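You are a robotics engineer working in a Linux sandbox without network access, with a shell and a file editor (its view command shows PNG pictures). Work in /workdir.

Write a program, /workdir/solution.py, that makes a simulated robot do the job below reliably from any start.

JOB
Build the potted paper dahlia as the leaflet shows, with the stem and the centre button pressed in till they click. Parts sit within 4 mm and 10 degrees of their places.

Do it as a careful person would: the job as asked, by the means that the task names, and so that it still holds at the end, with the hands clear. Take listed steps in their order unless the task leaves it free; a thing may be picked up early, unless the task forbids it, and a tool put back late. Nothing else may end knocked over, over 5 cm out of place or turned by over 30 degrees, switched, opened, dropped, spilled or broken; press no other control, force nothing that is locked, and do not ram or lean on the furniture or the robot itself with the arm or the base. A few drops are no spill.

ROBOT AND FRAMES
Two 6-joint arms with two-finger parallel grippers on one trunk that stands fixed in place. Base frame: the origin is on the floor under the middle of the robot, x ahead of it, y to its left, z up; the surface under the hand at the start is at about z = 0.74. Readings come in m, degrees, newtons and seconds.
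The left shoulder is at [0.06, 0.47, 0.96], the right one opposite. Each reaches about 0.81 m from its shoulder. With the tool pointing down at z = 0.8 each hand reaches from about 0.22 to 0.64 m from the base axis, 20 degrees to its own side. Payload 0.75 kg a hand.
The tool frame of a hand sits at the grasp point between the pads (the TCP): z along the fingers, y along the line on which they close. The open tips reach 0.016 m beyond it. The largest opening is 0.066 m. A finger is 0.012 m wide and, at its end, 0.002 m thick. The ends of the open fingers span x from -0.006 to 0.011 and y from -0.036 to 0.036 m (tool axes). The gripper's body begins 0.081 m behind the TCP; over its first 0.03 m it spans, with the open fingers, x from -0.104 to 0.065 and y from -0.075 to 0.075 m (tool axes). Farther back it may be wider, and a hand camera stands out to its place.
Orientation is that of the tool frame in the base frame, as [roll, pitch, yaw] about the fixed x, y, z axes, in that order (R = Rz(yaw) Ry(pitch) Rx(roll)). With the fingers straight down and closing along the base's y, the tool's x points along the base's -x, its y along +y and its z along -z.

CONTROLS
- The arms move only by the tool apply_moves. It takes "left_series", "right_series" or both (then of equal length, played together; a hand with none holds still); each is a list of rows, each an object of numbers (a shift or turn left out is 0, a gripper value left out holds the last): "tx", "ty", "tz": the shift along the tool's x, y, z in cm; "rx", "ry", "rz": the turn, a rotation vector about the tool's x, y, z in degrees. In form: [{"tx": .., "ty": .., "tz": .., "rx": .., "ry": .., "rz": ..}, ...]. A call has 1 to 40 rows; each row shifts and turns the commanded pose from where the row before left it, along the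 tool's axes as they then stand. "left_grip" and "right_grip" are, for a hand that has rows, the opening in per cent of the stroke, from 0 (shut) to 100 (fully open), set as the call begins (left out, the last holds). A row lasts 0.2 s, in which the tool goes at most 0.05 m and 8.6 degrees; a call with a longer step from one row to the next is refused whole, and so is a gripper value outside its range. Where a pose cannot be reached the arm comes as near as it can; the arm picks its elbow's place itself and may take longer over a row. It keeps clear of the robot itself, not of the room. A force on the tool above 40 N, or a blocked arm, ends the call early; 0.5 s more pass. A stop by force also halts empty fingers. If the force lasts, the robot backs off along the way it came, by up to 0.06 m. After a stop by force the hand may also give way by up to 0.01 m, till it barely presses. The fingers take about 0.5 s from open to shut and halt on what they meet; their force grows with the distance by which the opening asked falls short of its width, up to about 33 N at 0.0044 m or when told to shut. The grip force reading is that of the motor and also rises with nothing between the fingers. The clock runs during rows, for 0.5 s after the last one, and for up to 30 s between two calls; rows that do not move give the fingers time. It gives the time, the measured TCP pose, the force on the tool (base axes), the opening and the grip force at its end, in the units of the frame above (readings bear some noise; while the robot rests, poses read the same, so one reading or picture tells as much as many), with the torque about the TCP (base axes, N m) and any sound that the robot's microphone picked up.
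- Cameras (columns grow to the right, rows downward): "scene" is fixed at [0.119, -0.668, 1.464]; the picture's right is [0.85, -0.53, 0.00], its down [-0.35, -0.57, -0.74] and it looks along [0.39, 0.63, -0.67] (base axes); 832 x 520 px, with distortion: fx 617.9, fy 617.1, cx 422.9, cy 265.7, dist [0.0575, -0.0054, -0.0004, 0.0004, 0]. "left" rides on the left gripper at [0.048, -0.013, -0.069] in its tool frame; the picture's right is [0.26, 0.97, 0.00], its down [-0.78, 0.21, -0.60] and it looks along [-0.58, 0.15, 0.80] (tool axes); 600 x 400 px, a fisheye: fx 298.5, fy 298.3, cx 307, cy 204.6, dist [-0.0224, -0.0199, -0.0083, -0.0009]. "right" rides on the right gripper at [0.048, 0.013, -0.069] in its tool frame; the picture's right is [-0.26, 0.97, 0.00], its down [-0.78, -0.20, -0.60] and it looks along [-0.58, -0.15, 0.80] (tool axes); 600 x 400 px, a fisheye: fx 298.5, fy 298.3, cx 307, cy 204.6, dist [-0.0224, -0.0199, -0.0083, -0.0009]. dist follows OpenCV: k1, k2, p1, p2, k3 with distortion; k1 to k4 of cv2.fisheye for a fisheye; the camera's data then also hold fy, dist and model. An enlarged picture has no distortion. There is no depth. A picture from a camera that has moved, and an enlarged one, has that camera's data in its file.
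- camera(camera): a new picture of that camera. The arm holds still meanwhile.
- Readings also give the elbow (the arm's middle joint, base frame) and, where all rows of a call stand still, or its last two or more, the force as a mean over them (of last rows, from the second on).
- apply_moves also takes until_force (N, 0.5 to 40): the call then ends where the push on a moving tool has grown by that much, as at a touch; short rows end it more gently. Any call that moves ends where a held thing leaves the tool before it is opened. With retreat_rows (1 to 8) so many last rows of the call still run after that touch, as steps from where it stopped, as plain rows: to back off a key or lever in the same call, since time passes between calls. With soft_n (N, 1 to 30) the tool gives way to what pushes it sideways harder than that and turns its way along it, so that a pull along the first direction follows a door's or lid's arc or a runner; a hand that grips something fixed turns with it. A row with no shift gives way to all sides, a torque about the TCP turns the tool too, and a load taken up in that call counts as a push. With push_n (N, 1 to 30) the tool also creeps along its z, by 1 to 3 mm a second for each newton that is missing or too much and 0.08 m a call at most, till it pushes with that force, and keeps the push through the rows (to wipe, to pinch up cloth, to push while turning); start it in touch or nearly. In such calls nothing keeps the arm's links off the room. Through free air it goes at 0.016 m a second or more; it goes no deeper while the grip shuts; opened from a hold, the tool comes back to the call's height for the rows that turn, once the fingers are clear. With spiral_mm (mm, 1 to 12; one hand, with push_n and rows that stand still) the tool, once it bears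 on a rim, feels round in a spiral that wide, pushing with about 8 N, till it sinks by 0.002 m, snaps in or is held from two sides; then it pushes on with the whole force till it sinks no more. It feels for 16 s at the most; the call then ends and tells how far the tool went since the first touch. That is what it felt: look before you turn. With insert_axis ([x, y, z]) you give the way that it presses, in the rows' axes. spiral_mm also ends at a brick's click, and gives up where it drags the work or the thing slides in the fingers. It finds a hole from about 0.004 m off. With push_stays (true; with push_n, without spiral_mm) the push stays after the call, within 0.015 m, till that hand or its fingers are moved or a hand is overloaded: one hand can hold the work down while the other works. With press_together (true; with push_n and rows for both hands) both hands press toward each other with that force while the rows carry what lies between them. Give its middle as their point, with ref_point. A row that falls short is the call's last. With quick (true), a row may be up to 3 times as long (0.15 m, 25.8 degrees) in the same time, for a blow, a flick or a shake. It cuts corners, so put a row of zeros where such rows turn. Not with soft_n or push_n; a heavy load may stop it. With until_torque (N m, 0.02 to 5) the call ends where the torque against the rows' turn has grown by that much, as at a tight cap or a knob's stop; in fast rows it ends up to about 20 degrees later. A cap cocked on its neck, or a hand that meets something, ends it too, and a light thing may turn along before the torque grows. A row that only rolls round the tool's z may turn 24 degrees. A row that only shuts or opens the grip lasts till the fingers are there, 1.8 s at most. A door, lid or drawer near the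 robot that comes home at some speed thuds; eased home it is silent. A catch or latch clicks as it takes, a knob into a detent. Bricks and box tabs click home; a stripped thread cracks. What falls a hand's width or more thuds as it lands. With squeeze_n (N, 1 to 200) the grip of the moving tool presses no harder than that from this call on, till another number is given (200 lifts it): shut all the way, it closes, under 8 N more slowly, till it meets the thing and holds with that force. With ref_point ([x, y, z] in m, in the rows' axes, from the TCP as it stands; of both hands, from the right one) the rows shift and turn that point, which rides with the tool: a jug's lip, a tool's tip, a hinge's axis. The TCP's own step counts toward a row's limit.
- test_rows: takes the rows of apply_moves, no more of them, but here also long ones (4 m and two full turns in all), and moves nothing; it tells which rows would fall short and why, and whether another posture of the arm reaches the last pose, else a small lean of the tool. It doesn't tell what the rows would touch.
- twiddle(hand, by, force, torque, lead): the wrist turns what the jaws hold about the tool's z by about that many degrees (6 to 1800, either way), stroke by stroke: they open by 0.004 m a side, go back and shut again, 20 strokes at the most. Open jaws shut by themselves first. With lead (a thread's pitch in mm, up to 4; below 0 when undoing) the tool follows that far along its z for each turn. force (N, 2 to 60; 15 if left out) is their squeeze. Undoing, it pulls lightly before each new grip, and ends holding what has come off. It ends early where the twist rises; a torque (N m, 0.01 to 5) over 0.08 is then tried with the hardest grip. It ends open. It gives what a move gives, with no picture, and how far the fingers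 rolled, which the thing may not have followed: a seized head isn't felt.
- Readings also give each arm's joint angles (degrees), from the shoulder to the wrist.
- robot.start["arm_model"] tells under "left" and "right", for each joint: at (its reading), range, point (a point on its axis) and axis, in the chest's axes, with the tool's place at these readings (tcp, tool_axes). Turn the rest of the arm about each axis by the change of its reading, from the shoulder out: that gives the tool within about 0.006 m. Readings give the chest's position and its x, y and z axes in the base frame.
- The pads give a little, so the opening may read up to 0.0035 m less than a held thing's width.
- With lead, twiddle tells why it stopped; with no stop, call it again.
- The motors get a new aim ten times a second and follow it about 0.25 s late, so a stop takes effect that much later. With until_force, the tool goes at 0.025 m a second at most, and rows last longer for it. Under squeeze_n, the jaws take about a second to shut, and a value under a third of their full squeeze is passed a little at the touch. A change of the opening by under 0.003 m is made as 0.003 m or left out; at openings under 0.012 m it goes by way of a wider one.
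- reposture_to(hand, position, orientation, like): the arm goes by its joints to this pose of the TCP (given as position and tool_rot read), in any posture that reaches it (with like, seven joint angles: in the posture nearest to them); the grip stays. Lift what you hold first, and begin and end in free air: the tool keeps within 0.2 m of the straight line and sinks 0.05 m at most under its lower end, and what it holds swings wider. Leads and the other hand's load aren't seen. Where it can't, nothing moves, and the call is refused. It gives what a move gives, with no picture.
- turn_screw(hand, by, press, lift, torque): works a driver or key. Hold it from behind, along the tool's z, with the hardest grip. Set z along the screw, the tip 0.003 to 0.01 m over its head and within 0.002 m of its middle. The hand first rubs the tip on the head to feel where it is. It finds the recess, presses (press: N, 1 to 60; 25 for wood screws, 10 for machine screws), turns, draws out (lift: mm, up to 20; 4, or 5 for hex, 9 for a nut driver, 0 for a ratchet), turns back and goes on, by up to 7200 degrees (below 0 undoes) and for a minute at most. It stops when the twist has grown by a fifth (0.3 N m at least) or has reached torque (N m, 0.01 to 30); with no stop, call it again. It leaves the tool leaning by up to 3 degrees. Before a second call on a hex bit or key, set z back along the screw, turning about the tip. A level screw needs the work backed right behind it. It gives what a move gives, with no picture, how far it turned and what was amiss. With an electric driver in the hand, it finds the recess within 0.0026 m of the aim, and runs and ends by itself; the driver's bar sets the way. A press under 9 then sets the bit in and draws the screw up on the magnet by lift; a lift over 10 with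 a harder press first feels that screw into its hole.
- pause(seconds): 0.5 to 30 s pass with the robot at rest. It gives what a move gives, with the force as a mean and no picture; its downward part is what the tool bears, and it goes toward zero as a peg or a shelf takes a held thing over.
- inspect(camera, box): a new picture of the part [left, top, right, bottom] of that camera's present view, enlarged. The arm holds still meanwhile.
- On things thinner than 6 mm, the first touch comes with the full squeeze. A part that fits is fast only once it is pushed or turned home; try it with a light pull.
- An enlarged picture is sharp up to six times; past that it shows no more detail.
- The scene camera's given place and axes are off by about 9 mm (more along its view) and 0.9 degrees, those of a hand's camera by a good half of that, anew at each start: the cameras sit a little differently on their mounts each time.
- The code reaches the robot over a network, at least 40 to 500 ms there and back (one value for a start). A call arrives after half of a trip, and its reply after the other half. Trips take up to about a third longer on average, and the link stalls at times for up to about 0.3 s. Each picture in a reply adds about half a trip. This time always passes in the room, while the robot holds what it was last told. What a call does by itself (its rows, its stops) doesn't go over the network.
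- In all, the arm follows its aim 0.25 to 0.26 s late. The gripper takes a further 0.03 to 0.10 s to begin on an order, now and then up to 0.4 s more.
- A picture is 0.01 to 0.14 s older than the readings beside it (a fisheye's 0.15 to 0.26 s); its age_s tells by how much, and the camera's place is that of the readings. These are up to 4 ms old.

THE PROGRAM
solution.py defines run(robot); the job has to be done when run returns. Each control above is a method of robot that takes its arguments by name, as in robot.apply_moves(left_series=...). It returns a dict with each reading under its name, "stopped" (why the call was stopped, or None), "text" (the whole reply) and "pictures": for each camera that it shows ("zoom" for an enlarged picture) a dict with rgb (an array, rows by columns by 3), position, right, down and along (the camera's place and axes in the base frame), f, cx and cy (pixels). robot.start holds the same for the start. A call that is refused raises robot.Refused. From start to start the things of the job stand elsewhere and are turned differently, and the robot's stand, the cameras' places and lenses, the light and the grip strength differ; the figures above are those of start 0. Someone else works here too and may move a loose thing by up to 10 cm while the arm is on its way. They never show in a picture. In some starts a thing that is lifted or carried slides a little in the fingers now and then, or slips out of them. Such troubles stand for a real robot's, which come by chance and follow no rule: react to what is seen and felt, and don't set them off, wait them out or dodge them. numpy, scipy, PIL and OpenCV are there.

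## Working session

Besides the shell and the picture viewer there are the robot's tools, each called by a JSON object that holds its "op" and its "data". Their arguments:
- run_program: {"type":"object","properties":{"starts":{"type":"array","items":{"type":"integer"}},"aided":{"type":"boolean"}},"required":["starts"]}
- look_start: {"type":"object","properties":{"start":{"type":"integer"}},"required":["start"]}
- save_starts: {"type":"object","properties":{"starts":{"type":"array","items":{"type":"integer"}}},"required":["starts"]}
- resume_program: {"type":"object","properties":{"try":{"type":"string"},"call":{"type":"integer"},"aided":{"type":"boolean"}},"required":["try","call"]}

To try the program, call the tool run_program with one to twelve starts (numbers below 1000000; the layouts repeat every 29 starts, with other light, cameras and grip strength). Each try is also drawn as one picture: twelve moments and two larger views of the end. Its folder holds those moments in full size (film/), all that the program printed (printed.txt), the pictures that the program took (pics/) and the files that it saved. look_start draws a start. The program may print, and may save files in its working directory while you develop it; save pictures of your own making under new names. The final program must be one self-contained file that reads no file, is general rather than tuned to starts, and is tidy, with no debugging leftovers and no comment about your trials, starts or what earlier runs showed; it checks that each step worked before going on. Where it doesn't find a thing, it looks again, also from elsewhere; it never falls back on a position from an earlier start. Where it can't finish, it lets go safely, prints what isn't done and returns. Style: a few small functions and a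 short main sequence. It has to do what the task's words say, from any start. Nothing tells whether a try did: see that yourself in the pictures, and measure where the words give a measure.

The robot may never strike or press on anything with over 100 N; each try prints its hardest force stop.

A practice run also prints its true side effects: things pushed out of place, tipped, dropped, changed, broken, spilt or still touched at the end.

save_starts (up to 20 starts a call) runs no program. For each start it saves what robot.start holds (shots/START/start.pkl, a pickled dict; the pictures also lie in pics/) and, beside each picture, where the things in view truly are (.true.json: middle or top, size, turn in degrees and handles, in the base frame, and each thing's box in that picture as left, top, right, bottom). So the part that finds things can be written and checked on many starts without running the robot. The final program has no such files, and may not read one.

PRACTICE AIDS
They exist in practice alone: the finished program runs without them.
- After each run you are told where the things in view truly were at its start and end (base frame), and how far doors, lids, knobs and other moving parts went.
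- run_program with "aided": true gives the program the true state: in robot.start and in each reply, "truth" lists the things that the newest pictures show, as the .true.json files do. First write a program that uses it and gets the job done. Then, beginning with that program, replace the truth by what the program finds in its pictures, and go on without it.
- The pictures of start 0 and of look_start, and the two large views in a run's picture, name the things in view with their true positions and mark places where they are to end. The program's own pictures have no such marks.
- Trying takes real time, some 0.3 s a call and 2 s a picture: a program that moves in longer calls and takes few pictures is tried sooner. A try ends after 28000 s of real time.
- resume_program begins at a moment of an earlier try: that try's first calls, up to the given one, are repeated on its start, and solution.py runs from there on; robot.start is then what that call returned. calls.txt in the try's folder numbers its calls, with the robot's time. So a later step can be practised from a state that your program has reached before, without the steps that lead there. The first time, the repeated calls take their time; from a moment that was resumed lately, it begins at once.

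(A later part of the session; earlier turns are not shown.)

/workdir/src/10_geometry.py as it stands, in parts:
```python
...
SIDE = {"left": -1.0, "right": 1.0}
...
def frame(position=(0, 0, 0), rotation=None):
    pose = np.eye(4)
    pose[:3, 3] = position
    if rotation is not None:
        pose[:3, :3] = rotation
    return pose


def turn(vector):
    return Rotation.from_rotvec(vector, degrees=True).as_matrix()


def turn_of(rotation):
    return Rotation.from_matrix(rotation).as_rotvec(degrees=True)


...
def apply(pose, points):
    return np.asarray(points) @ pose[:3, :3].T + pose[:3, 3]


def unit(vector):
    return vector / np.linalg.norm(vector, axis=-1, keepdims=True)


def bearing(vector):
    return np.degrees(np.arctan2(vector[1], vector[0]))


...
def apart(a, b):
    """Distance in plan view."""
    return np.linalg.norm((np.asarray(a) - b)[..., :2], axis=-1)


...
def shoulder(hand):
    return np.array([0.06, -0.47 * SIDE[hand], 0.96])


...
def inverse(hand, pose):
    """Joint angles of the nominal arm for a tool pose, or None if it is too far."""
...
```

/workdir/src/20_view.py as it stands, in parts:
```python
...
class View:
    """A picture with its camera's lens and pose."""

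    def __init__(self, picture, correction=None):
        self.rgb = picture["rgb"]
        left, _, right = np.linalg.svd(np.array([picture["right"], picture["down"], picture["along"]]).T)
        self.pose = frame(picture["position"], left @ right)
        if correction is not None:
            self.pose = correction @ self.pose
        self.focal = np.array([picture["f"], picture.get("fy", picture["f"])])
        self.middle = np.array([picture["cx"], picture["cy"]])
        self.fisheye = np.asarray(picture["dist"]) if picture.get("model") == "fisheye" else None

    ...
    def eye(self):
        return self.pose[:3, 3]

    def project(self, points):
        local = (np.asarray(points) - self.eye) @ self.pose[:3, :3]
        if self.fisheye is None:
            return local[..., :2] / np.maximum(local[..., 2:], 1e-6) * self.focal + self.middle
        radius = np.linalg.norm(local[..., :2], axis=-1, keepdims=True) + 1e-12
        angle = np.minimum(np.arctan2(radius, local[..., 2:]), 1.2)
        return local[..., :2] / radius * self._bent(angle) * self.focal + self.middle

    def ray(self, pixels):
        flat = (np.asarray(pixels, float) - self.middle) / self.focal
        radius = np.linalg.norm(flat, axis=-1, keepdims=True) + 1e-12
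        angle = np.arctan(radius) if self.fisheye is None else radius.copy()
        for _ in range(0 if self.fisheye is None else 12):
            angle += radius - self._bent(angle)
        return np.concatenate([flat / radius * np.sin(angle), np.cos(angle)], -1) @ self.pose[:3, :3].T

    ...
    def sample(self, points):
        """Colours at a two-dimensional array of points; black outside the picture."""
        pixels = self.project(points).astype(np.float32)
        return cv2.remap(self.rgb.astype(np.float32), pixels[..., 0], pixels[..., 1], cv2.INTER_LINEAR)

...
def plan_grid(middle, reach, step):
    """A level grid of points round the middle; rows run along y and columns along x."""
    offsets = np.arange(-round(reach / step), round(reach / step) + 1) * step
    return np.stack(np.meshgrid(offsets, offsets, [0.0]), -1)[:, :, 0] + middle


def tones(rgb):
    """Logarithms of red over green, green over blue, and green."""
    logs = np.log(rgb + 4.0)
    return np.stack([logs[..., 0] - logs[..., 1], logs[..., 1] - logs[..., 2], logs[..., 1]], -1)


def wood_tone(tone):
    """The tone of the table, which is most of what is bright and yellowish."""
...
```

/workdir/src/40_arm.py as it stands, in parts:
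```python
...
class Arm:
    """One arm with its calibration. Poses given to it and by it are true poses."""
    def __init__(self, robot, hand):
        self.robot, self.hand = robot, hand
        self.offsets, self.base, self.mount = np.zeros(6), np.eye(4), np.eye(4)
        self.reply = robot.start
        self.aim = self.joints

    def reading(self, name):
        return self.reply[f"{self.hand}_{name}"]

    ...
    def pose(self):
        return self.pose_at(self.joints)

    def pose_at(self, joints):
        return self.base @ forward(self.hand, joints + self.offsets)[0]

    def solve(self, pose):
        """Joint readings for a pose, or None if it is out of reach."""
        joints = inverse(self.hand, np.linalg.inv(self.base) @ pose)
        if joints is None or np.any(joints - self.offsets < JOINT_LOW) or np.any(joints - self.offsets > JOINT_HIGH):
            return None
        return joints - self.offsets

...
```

View /workdir/view/a.png

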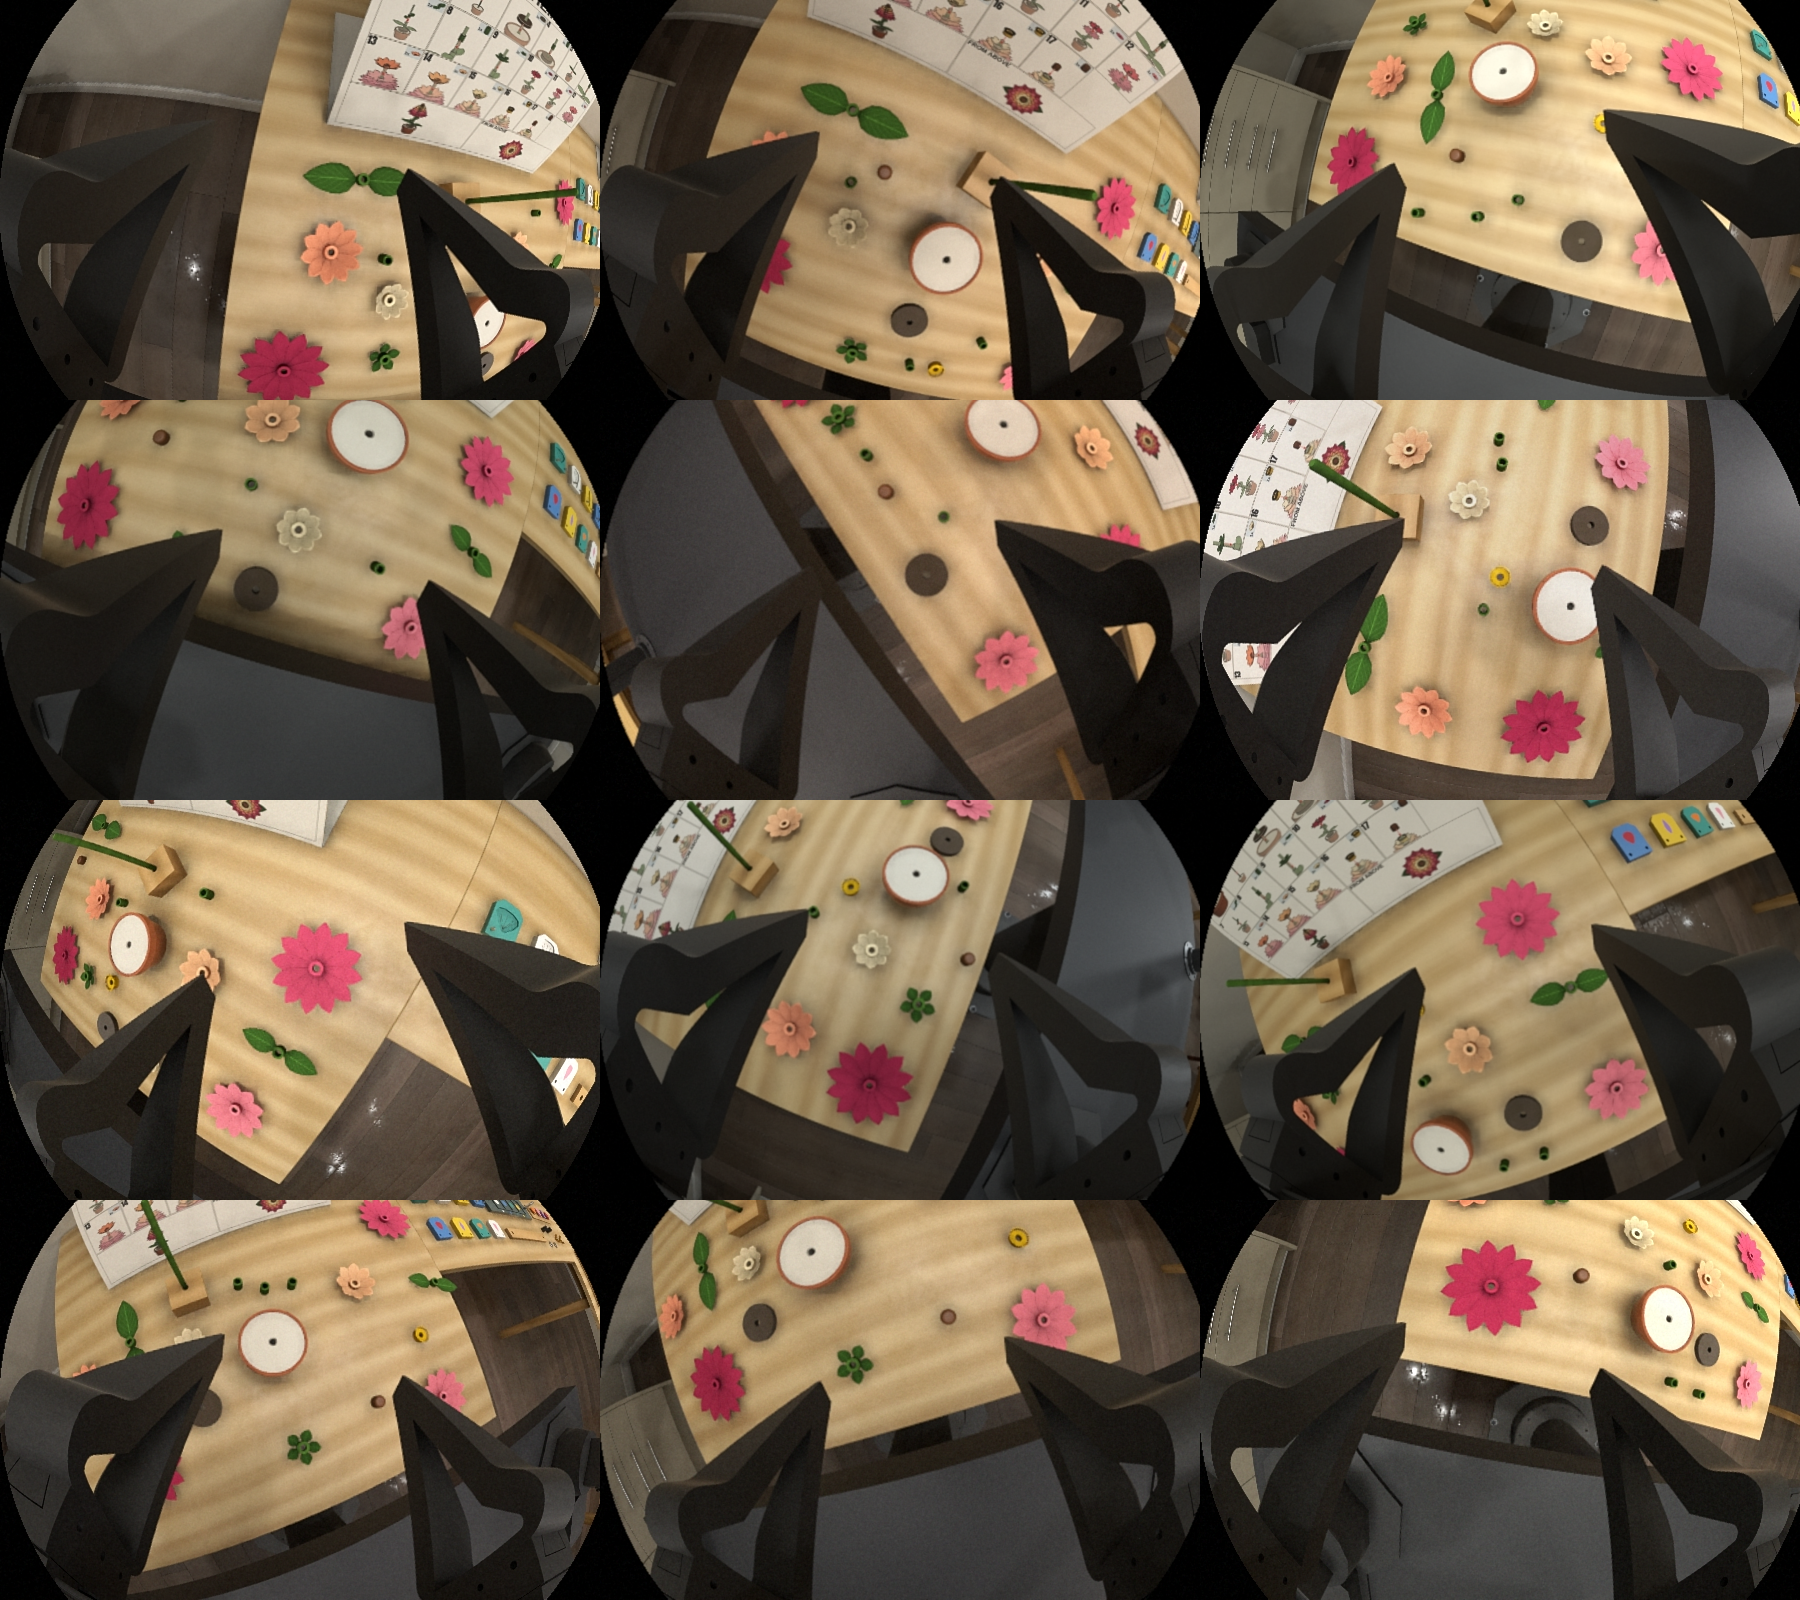

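```bash
cd /workdir && cat > src/30_find.py <<'E'


# ---------------------------------------------------------------- finding things on the table

Sighting = namedtuple("Sighting", "name position turn view whole")


def colour_masks(tone):
    """Where each colour of the kit is, from tones relative to the table's."""
    red, yellow, light = tone[..., 0], tone[..., 1], tone[..., 2]
    warm, rich = red - 0.8 * yellow, red + yellow
    return {
        "wood": (abs(warm) < 0.07) & (rich > -0.2) & (rich < 0.6) & (light > -1.0),
        "green": (red < -0.15) & (warm < -0.2),
        "yellow": (red > -0.15) & (yellow > 0.45) & (light > -1.1),
        "pink": (red > 0.15) & (yellow < -0.17) & (warm > 0.33),
        "coral": (warm > 0.14) & (yellow > -0.2) & (light > -1.0),
        "peach": (warm > 0.055) & (warm < 0.3) & (rich > -0.1) & (light > -0.8),
        "cream": (abs(warm) < 0.08) & (rich < -0.07 - 0.2 * np.minimum(light, 0.2)) & (light > -0.6),
        "brown": (warm > 0.07) & (light < -0.3),
        "grey": (warm > 0.02) & (warm < 0.3) & (rich < 0.08) & (light < -0.3) & (light > -1.6),
        "white": (rich < -0.2) & (light > -0.25),
    }


def outlines(mask, seam):
    """The outlines of a mask's blobs, after closing its seams."""
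    mask = cv2.morphologyEx(mask.astype(np.uint8), cv2.MORPH_CLOSE, cv2.getStructuringElement(cv2.MORPH_ELLIPSE, (seam, seam)))
    return [c for c in cv2.findContours(mask, cv2.RETR_LIST, cv2.CHAIN_APPROX_NONE)[0] if len(c) > 20 and cv2.contourArea(c, True) < 0]
E
cat > dev/data.py <<'E'
import sys,json,pickle,glob
sys.path.insert(0,'/workdir')
import cv2,numpy as np
def load(path):
    c=pickle.load(open(path+'.pkl','rb')); c['rgb']=cv2.imread(path+'.png')[:,:,::-1].copy(); return c
def truth(s):
    d={}
    for cam in ('scene','left','right'):
        for t in json.load(open(f'/workdir/shots/{s}/pics/000_{cam}.true.json'))['things']: d[(t['name'],tuple(t['centre']))]=t
    return list(d.values())
def grid(ims,w,scale=1):
    ims=[np.clip(i,0,255).astype(np.uint8) for i in ims]; ims=[i if i.ndim==3 else np.dstack([i]*3) for i in ims]
    while len(ims)%w: ims.append(ims[0]*0)
    g=np.vstack([np.hstack(ims[i:i+w]) for i in range(0,len(ims),w)])
    if scale!=1: g=cv2.resize(g,None,fx=scale,fy=scale,interpolation=cv2.INTER_AREA if scale<1 else cv2.INTER_CUBIC)
    cv2.imwrite('/workdir/view/a.png',g[:,:,::-1])
E
cat src/*.py > sol.py; cat > dev/t1.py <<'E'
from data import *
from sol import *
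COL=dict(wood=(60,50,30),brown=(120,60,0),grey=(120,120,160),cream=(0,255,255),peach=(0,0,255),coral=(255,120,0),pink=(255,0,255),green=(0,255,0),yellow=(255,255,0),white=(255,255,255))
ims=[]
for s,h,n in [(1,'left',2),(2,'right',3),(3,'left',4),(5,'left',6),(6,'right',7),(7,'left',8),(8,'right',2),(8,'left',0)]:
    c=load(f'runs/010_start{s}/{h}_{n}')
    t=tones(cv2.GaussianBlur(c['rgb'].astype(np.float32),(0,0),0.7)); w=wood_tone(t); m=colour_masks(t-w)
    o=np.zeros_like(c['rgb'])
    for k,v in COL.items(): o[m[k]]=v
    ims.append(o)
grid(ims,3)
E
python dev/t1.py
```

```text
(no output)
```

View /workdir/view/a.png

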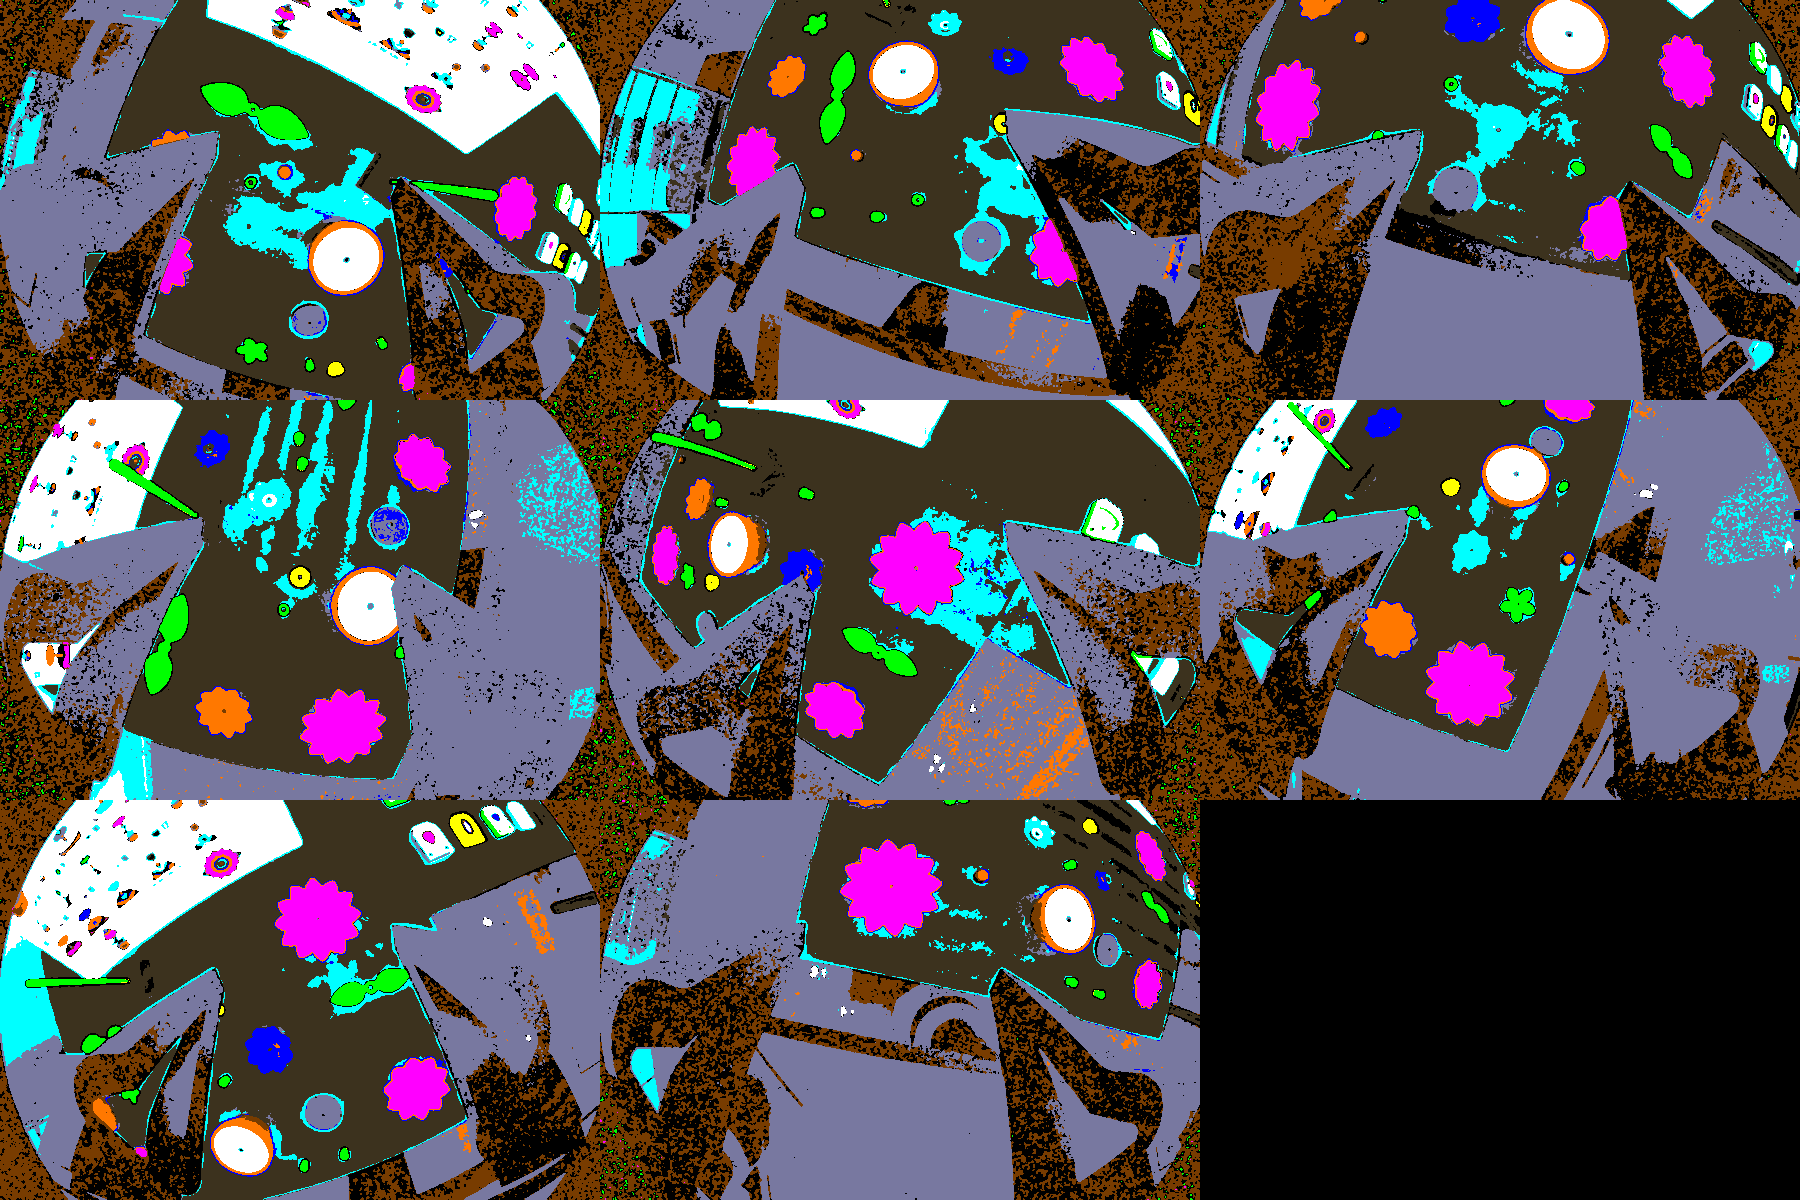

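```bash
cd /workdir && cat > src/05_kit.py <<'E'

# ---------------------------------------------------------------- the kit

TABLE = 0.74
# length, width: outline seen from above; rim: height of that outline
Part = namedtuple("Part", "colour length width rim")
PARTS = {
    "pot": Part("white", 0.080, 0.080, 0.047),
    "felt disc": Part("grey", 0.054, 0.054, 0.0055),
    "sleeve": Part("green", 0.014, 0.014, 0.010),
    "large leaves": Part("green", 0.156, 0.040, 0.007),
    "small leaves": Part("green", 0.112, 0.030, 0.007),
    "calyx": Part("green", 0.050, 0.047, 0.007),
    "crimson ring": Part("pink", 0.124, 0.122, 0.009),
    "dark pink ring": Part("pink", 0.108, 0.106, 0.011),
    "rose pink ring": Part("pink", 0.092, 0.090, 0.014),
    "coral ring": Part("coral", 0.078, 0.076, 0.015),
    "peach ring": Part("peach", 0.064, 0.062, 0.016),
    "cream ring": Part("cream", 0.050, 0.048, 0.016),
    "stamen ring": Part("yellow", 0.020, 0.020, 0.007),
    "button": Part("brown", 0.018, 0.018, 0.009),
}
E
cat > src/30_find.py <<'E'


# ---------------------------------------------------------------- finding things on the table

Sighting = namedtuple("Sighting", "name position turn view whole size")
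PLAN_STEP = 0.001


def colour_masks(tone):
    """Where each colour of the kit is, from tones relative to the table's."""
    red, yellow, light = tone[..., 0], tone[..., 1], tone[..., 2]
    warm, rich = red - 0.8 * yellow, red + yellow
    return {
        "wood": (abs(warm) < 0.1) & (rich > -0.22) & (rich < 0.6) & (light > -1.0),
        "green": (red < -0.15) & (warm < -0.2) & (light > -2.8),
        "yellow": (red > -0.15) & (yellow > 0.45) & (light > -1.1),
        "pink": (red > 0.15) & (yellow < -0.17) & (warm > 0.33),
        "coral": (warm > 0.15) & (yellow > -0.25) & (light > -1.0),
        "brown": (warm > 0.09) & (light < -0.25),
        "grey": (warm > 0.02) & (warm < 0.3) & (rich < 0.08) & (light < -0.35) & (light > -1.6),
        "white": (rich < -0.2) & (light > -0.25),
    }


def outlines(mask, seam):
    """The outer outlines of a mask's blobs, after closing its seams."""
    mask = cv2.morphologyEx(mask.astype(np.uint8), cv2.MORPH_CLOSE, cv2.getStructuringElement(cv2.MORPH_ELLIPSE, (seam, seam)))
    return [c for c in cv2.findContours(mask, cv2.RETR_LIST, cv2.CHAIN_APPROX_NONE)[0] if cv2.contourArea(c, True) < -80]


def surroundings(outline, mask):
    """The share of a band round an outline that lies in the mask."""
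    left, top, width, height = cv2.boundingRect(outline)
    if min(left, top) < 8 or max(left + width, top + height) > len(mask) - 8:
        return 0.0
    band = np.zeros((height + 16, width + 16), np.uint8)
    for thickness, value in ((13, 1), (7, 0), (-1, 0)):
        cv2.drawContours(band, [outline], 0, value, thickness, offset=(8 - left, 8 - top))
    return mask[top - 8:top + height + 8, left - 8:left + width + 8][band > 0].mean()


def coloured_things(view, grid, masks):
    """Parts that stand out by their colour, told apart by their size."""
    for colour in masks.keys() & {part.colour for part in PARTS.values()}:
        for outline in outlines(masks[colour], 7 if colour == "green" else 3):
            moments = cv2.moments(outline)
            spot = grid[0, 0] + np.array([moments["m10"], moments["m01"], 0]) / moments["m00"] * PLAN_STEP
            width, length = np.sort(cv2.minAreaRect(outline)[1]) * PLAN_STEP
            slant = apart(spot, view.eye) / (view.eye[2] - spot[2])
            fits = []
            for name, part in PARTS.items():
                scale = (view.eye[2] - TABLE - part.rim) / (view.eye[2] - spot[2])
                stretch = 2 * part.rim * slant if part.length < 0.06 else 0.0
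                misfit = max(abs(length * scale - part.length - stretch) / (0.1 * part.length + 0.005),
                             abs(width * scale - part.width) / (0.1 * part.width + 0.005))
                if part.colour == colour and misfit < 1 and moments["m00"] * PLAN_STEP ** 2 > 0.45 * length * width:
                    fits.append((misfit, name, view.eye + (spot - view.eye) * scale, (length * scale - stretch, width * scale)))
            if fits and slant < 1.3:
                _, name, position, size = min(fits)
                clear = surroundings(outline, masks["wood"] | masks["coral"] | masks["brown"] if name == "pot" else masks["wood"])
                axis = 0.5 * bearing((moments["mu20"] - moments["mu02"], 2 * moments["mu11"]))
                if clear > 0.7:
                    yield Sighting(name, position, axis, view, clear > 0.93, size)


def sightings(view):
    """The parts that a picture shows on the table."""
    wood = wood_tone(tones(view.rgb[::3, ::3]))
    if wood is None:
        return []
    grid = plan_grid(np.r_[view.eye[:2], TABLE + 0.01], min(0.45, 1.5 * (view.eye[2] - TABLE)), PLAN_STEP)
    tone = tones(cv2.GaussianBlur(view.sample(grid), (0, 0), 0.8)) - wood
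    masks = colour_masks(tone)
    return list(coloured_things(view, grid, masks))
E
cat >> dev/data.py <<'E'
NAME={'weighted clay pot':'pot','felt soil disc':'felt disc','stem sleeve':'sleeve','large leaf pair':'large leaves','small leaf pair':'small leaves','star calyx':'calyx','crimson petal ring':'crimson ring','dark pink petal ring':'dark pink ring','rose pink petal ring':'rose pink ring','coral petal ring':'coral ring','peach petal ring':'peach ring','cream petal ring':'cream ring','stamen ring':'stamen ring','flower stem':'stem'}
E
cat src/*.py > sol.py; cat > dev/t2.py <<'E'
from data import *
from sol import *
import time,collections
np.set_printoptions(precision=1,suppress=True,linewidth=200)
st=collections.defaultdict(list); bad=[]; cnt=collections.defaultdict(lambda:np.zeros(10,int))
t0=time.time()
for s in range(10):
    T=truth(s)
    for h in SIDE:
        for n in range(9):
            v=View(load(f'runs/010_start{s}/{h}_{n}'))
            for g in sightings(v):
                d=min([apart(g.position,t['centre']) for t in T if NAME[t['name']]==g.name]+[0 if g.name=='button' else 9])
                if d<0.06: st[g.name].append((*np.array(g.size)*1000,g.whole)); cnt[g.name][s]+=1
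                else: bad.append((s,h,n,g.name,(g.position[:2]*1000).round().tolist(),(np.array(g.size)*1000).round().tolist(),bool(g.whole)))
print(time.time()-t0)
for k,v in st.items(): v=np.array(v); print('%-15s'%k,cnt[k],np.median(v,0),v.std(0),v[:,2].mean().round(2))
print(len(bad)); [print(b) for b in bad[:25]]
E
python dev/t2.py
```

```text
37.09915089607239
crimson ring    [6 5 4 4 5 6 6 3 7 5] [118.8 118.    1. ] [2.9 2.5 0.3] 0.86
coral ring      [ 6  5  4  4  5  4 10  3  4  5] [77.3 74.9  1. ] [2.6 2.9 0.4] 0.84
pot             [12 11  5 11 10  9 13 10 12 12] [80. 79.  0.] [3.4 4.  0.4] 0.15
sleeve          [29 30 33 29 29 35 32 18 36 25] [ 9.6 13.   1. ] [1.2 0.7 0.2] 0.95
stamen ring     [13 12  8  6  9 13 14  9 12  8] [20.1 24.9  1. ] [1.7 1.4 0.3] 0.93
large leaves    [6 8 8 3 6 8 7 2 7 7] [149.4  38.9   1. ] [5.7 1.7 0.4] 0.82
felt disc       [ 8 14 12  7  8 16 10 14 14 11] [50.6 53.7  1. ] [3.2 2.  0.3] 0.9
dark pink ring  [ 3  5  5 10  4  8  5  5  6  5] [105.  102.8   1. ] [4.  3.7 0.5] 0.71
calyx           [5 5 4 4 4 4 6 3 3 7] [43.4 45.9  1. ] [2.1 1.8 0.2] 0.93
small leaves    [ 6  7  9 12  8  7  7 11  8  5] [107.8  29.3   1. ] [4.3 1.2 0.3] 0.86
button          [5 3 7 3 6 1 3 3 1 2] [13.3 15.4  1. ] [2.9 1.8 0.4] 0.79
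rose pink ring  [ 7  7  6  8  8  9  7 13  9  7] [91.7 87.7  1. ] [3.2 3.5 0.4] 0.74
84
(0, 'right', 1, 'calyx', [662.0, -437.0], [52.0, 48.0], True)
(0, 'right', 1, 'calyx', [563.0, -591.0], [44.0, 54.0], True)
(1, 'right', 1, 'calyx', [686.0, -410.0], [50.0, 45.0], True)
(1, 'right', 1, 'calyx', [577.0, -551.0], [44.0, 50.0], True)
(1, 'right', 3, 'dark pink ring', [376.0, 239.0], [119.0, 94.0], False)
(1, 'right', 3, 'rose pink ring', [605.0, -265.0], [105.0, 84.0], False)
(1, 'right', 4, 'dark pink ring', [374.0, 213.0], [112.0, 109.0], True)
(1, 'right', 5, 'rose pink ring', [591.0, -254.0], [97.0, 83.0], False)
(1, 'right', 8, 'rose pink ring', [596.0, -230.0], [101.0, 87.0], False)
(2, 'left', 0, 'sleeve', [368.0, -37.0], [8.0, 14.0], True)
(2, 'left', 1, 'sleeve', [359.0, -44.0], [11.0, 15.0], True)
(2, 'left', 4, 'dark pink ring', [320.0, 277.0], [111.0, 106.0], True)
(2, 'left', 4, 'dark pink ring', [346.0, -233.0], [107.0, 95.0], False)
(2, 'left', 5, 'dark pink ring', [322.0, 279.0], [115.0, 108.0], False)
(2, 'left', 6, 'dark pink ring', [329.0, 271.0], [115.0, 110.0], True)
(2, 'left', 7, 'sleeve', [379.0, -38.0], [10.0, 14.0], True)
(2, 'left', 8, 'sleeve', [400.0, -23.0], [10.0, 13.0], True)
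(2, 'right', 3, 'dark pink ring', [337.0, 307.0], [111.0, 101.0], False)
(2, 'right', 3, 'crimson ring', [665.0, -176.0], [122.0, 118.0], True)
(2, 'right', 5, 'crimson ring', [651.0, -158.0], [121.0, 112.0], True)
(2, 'right', 7, 'calyx', [770.0, -340.0], [57.0, 48.0], True)
(3, 'left', 3, 'calyx', [630.0, -262.0], [45.0, 51.0], True)
(3, 'left', 5, 'calyx', [533.0, 273.0], [43.0, 43.0], False)
(3, 'right', 1, 'calyx', [667.0, -279.0], [58.0, 47.0], True)
(3, 'right', 2, 'calyx', [657.0, -288.0], [52.0, 49.0], True)
```

```bash
cd /workdir && python - <<'E'
import re
p='src/30_find.py'; s=open(p).read()
s=s.replace('''"green": (red < -0.15) & (warm < -0.2) & (light > -2.8),''','''"green": (red < -0.15) & (yellow > -0.1) & (warm < -0.2) & (light > -2.8),''')
s=s.replace('''masks["wood"] | masks["coral"] | masks["brown"] if name''','''masks["wood"] | masks["coral"] | masks["pink"] | masks["brown"] if name''')
open(p,'w').write(s)
p='src/05_kit.py'; s=open(p).read()
s=s.replace('Part("pink", 0.124, 0.122','Part("pink", 0.121, 0.120').replace('Part("pink", 0.108, 0.106','Part("pink", 0.106, 0.104').replace('Part("pink", 0.092, 0.090','Part("pink", 0.092, 0.088')
s=s.replace('0.156, 0.040, 0.007','0.152, 0.039, 0.007').replace('0.112, 0.030, 0.007','0.109, 0.029, 0.007').replace('0.050, 0.047, 0.007','0.046, 0.046, 0.007').replace('0.020, 0.020, 0.007','0.021, 0.024, 0.007').replace('Part("green", 0.014, 0.014, 0.010)','Part("green", 0.011, 0.013, 0.010)')
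open(p,'w').write(s)
E
cat > src/50_calibrate.py <<'E'


# ---------------------------------------------------------------- self-calibration

Shot = namedtuple("Shot", "arm joints read_pose picture")
# likely errors of the joints' zeros, the arm's foot (shift, turn) and the camera's mount (shift, turn)
ERROR_SPREAD = np.repeat([1.0, 3.0, 0.008, 0.5, 0.004, 0.5], 3)


def set_errors(arm, errors):
    errors = errors * ERROR_SPREAD
    foot = frame(shoulder(arm.hand))
    arm.offsets = errors[:6]
    arm.base = foot @ frame(errors[6:9], turn(errors[9:12])) @ np.linalg.inv(foot)
    arm.mount = frame(errors[12:15], turn(errors[15:18]))


def view_of(shot):
    return View(shot.picture, shot.arm.pose_at(shot.joints) @ shot.arm.mount @ np.linalg.inv(shot.read_pose))


def calibrate(arms, shots):
    """Adjusts the arms' errors until the pictures agree on where the parts lie; gives the misfit in pixels."""
    seen = [(index, s) for index, shot in enumerate(shots) for s in sightings(view_of(shot)) if s.whole and s.name != "sleeve"]
    names = sorted({s.name for _, s in seen})
    places = np.array([np.median([s.position for _, s in seen if s.name == name], axis=0) for name in names])
    seen = [(index, s) for index, s in seen if apart(s.position, places[names.index(s.name)]) < 0.08]
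    which_shot, which_place = np.array([(index, names.index(s.name)) for index, s in seen]).T
    rays = np.array([unit(s.position - s.view.eye) @ s.view.pose[:3, :3] for _, s in seen])
    cameras = [np.linalg.inv(shot.read_pose) @ View(shot.picture).pose for shot in shots]
    count = len(arms) * len(ERROR_SPREAD)

    def misfits(x):
        for arm, errors in zip(arms, np.split(x[:count], len(arms))):
            set_errors(arm, errors)
        poses = np.array([shot.arm.pose_at(shot.joints) @ shot.arm.mount @ camera for shot, camera in zip(shots, cameras)])[which_shot]
        points = places + np.pad(x[count:].reshape(-1, 2), ((0, 0), (0, 1))) * 0.01
        return 300 * (np.einsum("ni,nij->nj", unit(points[which_place] - poses[:, :3, 3]), poses[:, :3, :3]) - rays)

    x = np.zeros(count + 2 * len(names))
    for scale in (10.0, 3.0, 1.2, 1.2):
        weights = 1 / np.hypot(1, np.linalg.norm(misfits(x), axis=1, keepdims=True) / scale)
        x = least_squares(lambda y: np.r_[(misfits(y) * weights).ravel(), 0.6 * y[:count]], x, max_nfev=4).x
    calibrate.debug = (x, names, places + np.pad(x[count:].reshape(-1, 2), ((0, 0), (0, 1))) * 0.01, [s.name for _, s in seen], np.linalg.norm(misfits(x), axis=1))
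    return np.median(np.linalg.norm(misfits(x), axis=1))
E
cat >> dev/data.py <<'E'
def survey(run,s,N=9):
    import sol
    class R: start=pickle.load(open(f'/workdir/shots/{s}/start.pkl','rb'))
    arms=[sol.Arm(R,h) for h in sol.SIDE]; shots=[]
    for a in arms:
        for n in range(N):
            c=load(f'/workdir/runs/{run}_start{s}/{a.hand}_{n}'); a.reply=c['reply']; shots.append(sol.Shot(a,a.joints,a.read_pose,c))
    return arms,shots
E
cat src/*.py > sol.py; cat > dev/t3.py <<'E'
from data import *
from sol import *
import time,collections
np.set_printoptions(precision=1,suppress=True,linewidth=200)
cal={}; per=collections.defaultdict(list)
for s in range(10):
    T=truth(s); arms,shots=survey('010',s); t0=time.time()
    e=calibrate(arms,shots); x,names,places,nm,res=calibrate.debug
    A=[(p[:2],t['centre'][:2]) for n,p in zip(names,places) for t in T if NAME[t['name']]==n and apart(p,t['centre'])<.04]
    a,b=np.array(A).transpose(1,0,2); M=cv2.estimateAffinePartial2D(a*1000,b*1000,method=cv2.LMEDS)[0]
    r=np.linalg.norm(a*1000@M[:,:2].T+M[:,2]-b*1000,axis=1)
    print(s,'%.1fs misfit %.2f n=%d out=%d'%(time.time()-t0,e,len(res),(res>2).sum()),'shift',(b-a).mean(0)*1000,'scale %.4f'%np.hypot(*M[0,:2]),'res',np.median(r).round(1),r.max().round(1))
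    for a in arms: print('    ',a.offsets,(apply(a.base,shoulder(a.hand))-shoulder(a.hand))*1000,turn_of(a.base[:3,:3]),a.mount[:3,3]*1000,turn_of(a.mount[:3,:3]))
    cal[s]=x
    for n,r in zip(nm,res): per[n].append(r)
print({k:np.median(v).round(2).item() for k,v in per.items()})
pickle.dump(cal,open('dev/cal010.pkl','wb'))
E
python dev/t3.py
```

```text
Traceback (most recent call last):
  File "/workdir/dev/t3.py", line 7, in <module>
    T=truth(s); arms,shots=survey('010',s); t0=time.time()
                           ~~~~~~^^^^^^^^^
  File "/workdir/dev/data.py", line 24, in survey
    c=load(f'/workdir/runs/{run}_start{s}/{a.hand}_{n}'); a.reply=c['reply']; shots.append(sol.Shot(a,a.joints,a.read_pose,c))
                                                                                                      ^^^^^^^^
  File "/workdir/sol.py", line 298, in joints
    return inverse(self.hand, self.read_pose)
                              ^^^^^^^^^^^^^^
  File "/workdir/sol.py", line 294, in read_pose
    return frame(self.reading("position"), Rotation.from_euler("xyz", self.reading("tool_rot"), degrees=True).as_matrix())
                 ~~~~~~~~~~~~^^^^^^^^^^^^
  File "/workdir/sol.py", line 290, in reading
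    return self.reply[f"{self.hand}_{name}"]
           ~~~~~~~~~~^^^^^^^^^^^^^^^^^^^^^^^
KeyError: 'left_position'
```

```bash
cd /workdir && python - <<'E'
import pickle
c=pickle.load(open('runs/010_start0/left_1.pkl','rb')); print(c['reply'])
E
```

```text
{'stopped': None, 'text': 'taken', 'taken': ''}
```

```bash
cd /workdir && python - <<'E'
p='src/20_view.py'; s=open(p).read()
s=s.replace('''    def __init__(self, picture, correction=None):''','''    def __init__(self, picture, pose=None):''')
s=s.replace('''        self.pose = frame(picture["position"], left @ right)
        if correction is not None:
            self.pose = correction @ self.pose
''','''        self.pose = frame(picture["position"], left @ right) if pose is None else pose
''')
open(p,'w').write(s)
p='src/40_arm.py'; s=open(p).read()
s=s.replace('''        self.aim = self.joints

''','''        self.aim = self.joints
        self.camera = np.linalg.inv(self.read_pose) @ View(robot.start["pictures"][hand]).pose

''',1)
s=s.replace('''    def solve(self''','''    def joints_in(self, picture):
        return inverse(self.hand, View(picture).pose @ np.linalg.inv(self.camera))

    def camera_at(self, joints):
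        return self.pose_at(joints) @ self.mount @ self.camera

    def view_of(self, picture):
        return View(picture, self.camera_at(self.joints_in(picture)))

    def solve(self''')
open(p,'w').write(s)
p='src/50_calibrate.py'; s=open(p).read()
s=s.replace('Shot = namedtuple("Shot", "arm joints read_pose picture")\n','')
a=s.index('def view_of'); b=s.index('def calibrate'); s=s[:a]+s[b:]
s=s.replace('for index, shot in enumerate(shots) for s in sightings(view_of(shot))','for index, (arm, picture) in enumerate(shots) for s in sightings(arm.view_of(picture))')
s=s.replace('''    cameras = [np.linalg.inv(shot.read_pose) @ View(shot.picture).pose for shot in shots]
''','''    postures = [(arm, arm.joints_in(picture)) for arm, picture in shots]
''')
s=s.replace('[shot.arm.pose_at(shot.joints) @ shot.arm.mount @ camera for shot, camera in zip(shots, cameras)]','[arm.camera_at(joints) for arm, joints in postures]')
open(p,'w').write(s)
p='dev/data.py'; s=open(p).read()
s=s.replace("a.reply=c['reply']; shots.append(sol.Shot(a,a.joints,a.read_pose,c))","shots.append((a,c))")
open(p,'w').write(s)
E
cat src/*.py > sol.py; python dev/t3.py
```

```text
0 5.4s misfit 0.19 n=54 out=0 shift [-3.2  1.3] scale 0.9961 res 0.7 2.4
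     [-0.1 -0.1 -0.1  1.1 -1.2  0. ] [-0.7  1.3  1. ] [ 0.1 -0.1  0. ] [-1.9  0.   0. ] [ 0.1 -0.3 -0. ]
     [-0.3 -0.2  0.6 -0.2 -0.6  2.5] [ 0.7 -1.3  2.9] [-0.2 -0.3 -0.1] [-2.9  2.7 -5. ] [-0.3 -0.3  0.1]
1 5.7s misfit 0.43 n=68 out=0 shift [-6.6 -1.3] scale 0.9990 res 0.6 2.3
     [-0.5 -0.4  0.1  0.5  0.  -4.1] [ 3.4 -0.3 -3.9] [-0.  -0.1  0.1] [ 5.   1.1 -7.5] [-0.2 -0.1  0.1]
     [ 0.4 -0.5  0.3 -0.9 -3.5 -2. ] [-3.4  0.3  0.6] [-0.2  0.1  0.1] [-3.1 -1.8 -3.1] [-0.1 -0.6 -0.1]
2 4.3s misfit 0.35 n=56 out=0 shift [ 5.4 -8.2] scale 0.9963 res 0.5 2.5
     [ 0.3 -0.2 -0.6 -3.4  4.1 -2.7] [-2.6  0.  -6.5] [ 0.3 -0.2 -0.1] [ 0.2  2.1 -3.6] [-0.1 -0.5  0.1]
     [-0.3 -0.6  0.4  3.3  0.5  2.8] [ 2.6 -0.  -0.2] [-0.2 -0.2 -0.1] [-7.9 -0.1  5.5] [-0.7  0.7  0.1]
3 5.9s misfit 0.38 n=51 out=0 shift [-1.5  1.3] scale 0.9997 res 0.8 2.4
     [ 0.5 -0.2  0.4 -1.5 -2.2  3.4] [-2.8 -2.4  0.4] [ 0.2  0.1 -0.1] [-2.2 -3.3  6.3] [-0.1  0.1 -0.1]
     [-0.2  0.5 -0.1 -0.5  1.5 -2.5] [2.8 2.4 1.8] [-0.3 -0.2 -0.1] [-8.  -2.6  5.7] [-0.  -0.3 -0.1]
4 6.5s misfit 0.34 n=62 out=0 shift [-7.8 -1.8] scale 0.9957 res 0.7 2.3
     [-1.3  0.   0.4  4.4 -0.3 -2.3] [5.  2.1 2.3] [ 0.1 -0.2  0.3] [3.9 0.5 1.7] [-0.1  0.4  0.1]
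     [-0.  -0.3  0.5  1.4 -4.9  2.1] [-5.  -2.1  1.7] [ 0.   0.2 -0. ] [ 0.3  1.1 -6.3] [-0.6  0.2  0.1]
5 5.1s misfit 0.30 n=65 out=0 shift [-1.6  0.4] scale 1.0012 res 0.8 2.6
     [ 0.8 -0.1 -0.2 -2.5 -1.1 -1.6] [-3.5 -1.3 -1. ] [ 0.2  0.  -0.2] [-2.7  3.3 -0.5] [-0.  -0.4  0. ]
     [-0.1 -0.2  0.4 -0.5  0.8 -2.1] [3.5 1.3 1. ] [-0.1 -0.1 -0. ] [ 4.8 -4.8 -2.5] [ 0.4  0.4 -0.1]
6 3.7s misfit 0.40 n=73 out=0 shift [-0.7 -3.3] scale 0.9989 res 0.7 2.1
     [ 0.  -0.3 -0.3 -1.1  0.3  0.9] [-1.8  0.6 -3.2] [ 0.2  0.1 -0. ] [ 1.2  2.2 -4.8] [-0.1 -0.2 -0. ]
     [-0.4 -0.8  0.3  2.4 -0.1  1.6] [ 1.8 -0.6 -3.2] [-0.2  0.1 -0.1] [-2.  -0.6  1. ] [-0.3  0.   0. ]
7 4.0s misfit 0.26 n=65 out=1 shift [-8.3 -2.4] scale 1.0013 res 0.9 2.5
     [ 0.5 -0.4 -0.1 -3.  -2.  -0.4] [-0.1 -1.8  0.8] [-0.   0.4 -0.1] [-5.5  3.4 -5.2] [ 0.1 -0.4  0. ]
     [ 0.4  0.4 -0.4 -0.9 -3.4  1. ] [0.1 1.8 5.5] [-0.2  0.   0.1] [ 7.7  4.8 -5. ] [0.  0.1 0. ]
8 4.1s misfit 0.33 n=64 out=0 shift [ 1.6 -0.1] scale 0.9987 res 0.5 1.8
     [ 0.4 -0.   0.5 -1.8  0.7  2.4] [ 1.4 -1.8  2.1] [ 0.3 -0.1 -0.1] [-0.3  3.5 -1.6] [ 0.1 -0.2 -0.1]
     [ 0.7 -0.2  0.1 -3.1  0.   2.2] [-1.4  1.8  2.6] [-0.3  0.1  0.2] [ 3.2  0.1 -8.7] [-0.4  0.2  0.1]
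9 5.1s misfit 0.27 n=58 out=0 shift [-5.3  2.9] scale 1.0017 res 0.6 1.8
     [ 0.2 -0.3  0.2 -0.1 -2.1 -1.2] [ 1.1 -0.7  2.3] [ 0.   0.3 -0.1] [ 5.  -2.4 -6.3] [-0.2 -0.4  0. ]
     [ 0.5  0.3 -0.3 -3.  -1.1  2.3] [-1.1  0.7  0.6] [0.  0.  0.1] [ 5.3 -0.8 -3.7] [ 0.2 -0.2  0.1]
{'coral ring': 0.24, 'crimson ring': 0.32, 'calyx': 0.2, 'stamen ring': 0.37, 'small leaves': 0.33, 'button': 0.46, 'felt disc': 0.37, 'dark pink ring': 0.24, 'large leaves': 0.32, 'rose pink ring': 0.35, 'pot': 0.58}
```

```bash
cd /workdir && cat >> src/50_calibrate.py <<'E'


def fingertip_rays(arm, pictures):
    """Rays, in the camera's axes, to the upper corners of the open fingers, which alone stay dark in all pictures."""
    view = View(pictures[0], arm.camera)
    brightest = np.max([p["rgb"][..., 1] / np.percentile(p["rgb"][..., 1], 90) for p in pictures], axis=0).astype(np.float32)
    rays = []
    for tip in FINGERTIPS:
        middle = view.project(tip)
        outward = unit(view.project(tip + (0.001, -0.001 * np.sign(tip[1]) * 0.6, 0.001)) - middle)
        pixels = plan_grid(np.r_[middle, 0], 45, 0.25)[..., :2].astype(np.float32)
        patch = cv2.remap(brightest, pixels[..., 0], pixels[..., 1], cv2.INTER_CUBIC)
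        finger = max(outlines(patch < 0.55, 3), key=cv2.contourArea)[:, 0]
        corner = finger[np.argsort(finger @ outward)[-5:]]
        rays.append(view.ray(pixels[corner[:, 1], corner[:, 0]].mean(axis=0)) @ arm.camera[:3, :3])
    return np.array(rays)
E
sed -i 's/^ERROR_SPREAD = .*/&\nFINGERTIPS = np.array([[0.010, -0.0335, 0.016], [0.010, 0.0335, 0.016]])/' src/50_calibrate.py
cat src/*.py > sol.py; cat > dev/t4.py <<'E'
from data import *
from sol import *
np.set_printoptions(precision=1,suppress=True,linewidth=200)
cal=pickle.load(open('dev/cal010.pkl','rb')); ims=[]; out={h:[] for h in SIDE}
for s in range(10):
    arms,shots=survey('010',s)
    for a,e in zip(arms,np.split(cal[s][:36],2)):
        set_errors(a,e); pics=[p for b,p in shots if b is a]; rays=fingertip_rays(a,pics)
        C=a.mount@a.camera; R=rays@C[:3,:3].T
        # both tips: mid +- (0,y0,0)
        A=np.vstack([np.eye(3)-np.outer(r,r) for r in R]); b=np.concatenate([(np.eye(3)-np.outer(r,r))@(C[:3,3]-t) for r,t in zip(R,FINGERTIPS)])
        d=np.linalg.lstsq(A,b,rcond=None)[0]; out[a.hand].append(np.r_[d*1000,np.linalg.norm(A@d-b)*1000,a.mount[:3,3]*1000])
        v=View(pics[0],np.eye(4)); mx=np.max([p['rgb'] for p in pics],0)
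        for u in v.project(rays):
            g=plan_grid(np.r_[u,0],15,.2)[...,:2].astype(np.float32); im=cv2.remap(mx,g[...,0],g[...,1],cv2.INTER_LINEAR); cv2.drawMarker(im,(75,75),(0,255,0),0,10); ims.append(im)
for h,v in out.items(): v=np.array(v); print(h); print(v); print(v.mean(0),v.std(0))
grid(ims,8,0.8)
E
python dev/t4.py
```

```text
left
[[-2.9 -0.8  1.4  0.4 -1.9  0.   0. ]
 [-1.1  3.4 -1.8  0.4  5.   1.1 -7.5]
 [-1.   1.8  0.1  0.5  0.2  2.1 -3.6]
 [-0.7  2.3 -0.9  0.2 -2.2 -3.3  6.3]
 [-2.8  1.6 -0.7  0.6  3.9  0.5  1.7]
 [-3.  -0.  -0.1  0.  -2.7  3.3 -0.5]
 [-1.2  0.3 -1.2  0.   1.2  2.2 -4.8]
 [-3.5 -1.5  1.   0.7 -5.5  3.4 -5.2]
 [-1.8  0.   0.1  0.3 -0.3  3.5 -1.6]
 [-3.  -0.   1.6  0.2  5.  -2.4 -6.3]]
[-2.1  0.7 -0.1  0.3  0.3  1.1 -2.1] [1.  1.4 1.1 0.2 3.3 2.3 4. ]
right
[[-2.7  0.1  1.9  0.3 -2.9  2.7 -5. ]
 [-3.3 -0.1  0.3  0.2 -3.1 -1.8 -3.1]
 [-2.5 -0.   0.4  0.  -7.9 -0.1  5.5]
 [-2.  -0.4 -2.9  0.1 -8.  -2.6  5.7]
 [-2.2  0.5  1.   0.1  0.3  1.1 -6.3]
 [-2.2 -0.4  0.7  0.3  4.8 -4.8 -2.5]
 [-2.1  0.  -1.9  0.3 -2.  -0.6  1. ]
 [-1.4 -0.9  1.1  0.1  7.7  4.8 -5. ]
 [-1.6 -1.   2.1  0.   3.2  0.1 -8.7]
 [-2.   0.1  0.8  0.4  5.3 -0.8 -3.7]]
[-2.2 -0.2  0.3  0.2 -0.3 -0.2 -2.2] [0.5 0.4 1.5 0.1 5.2 2.5 4.6]
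```

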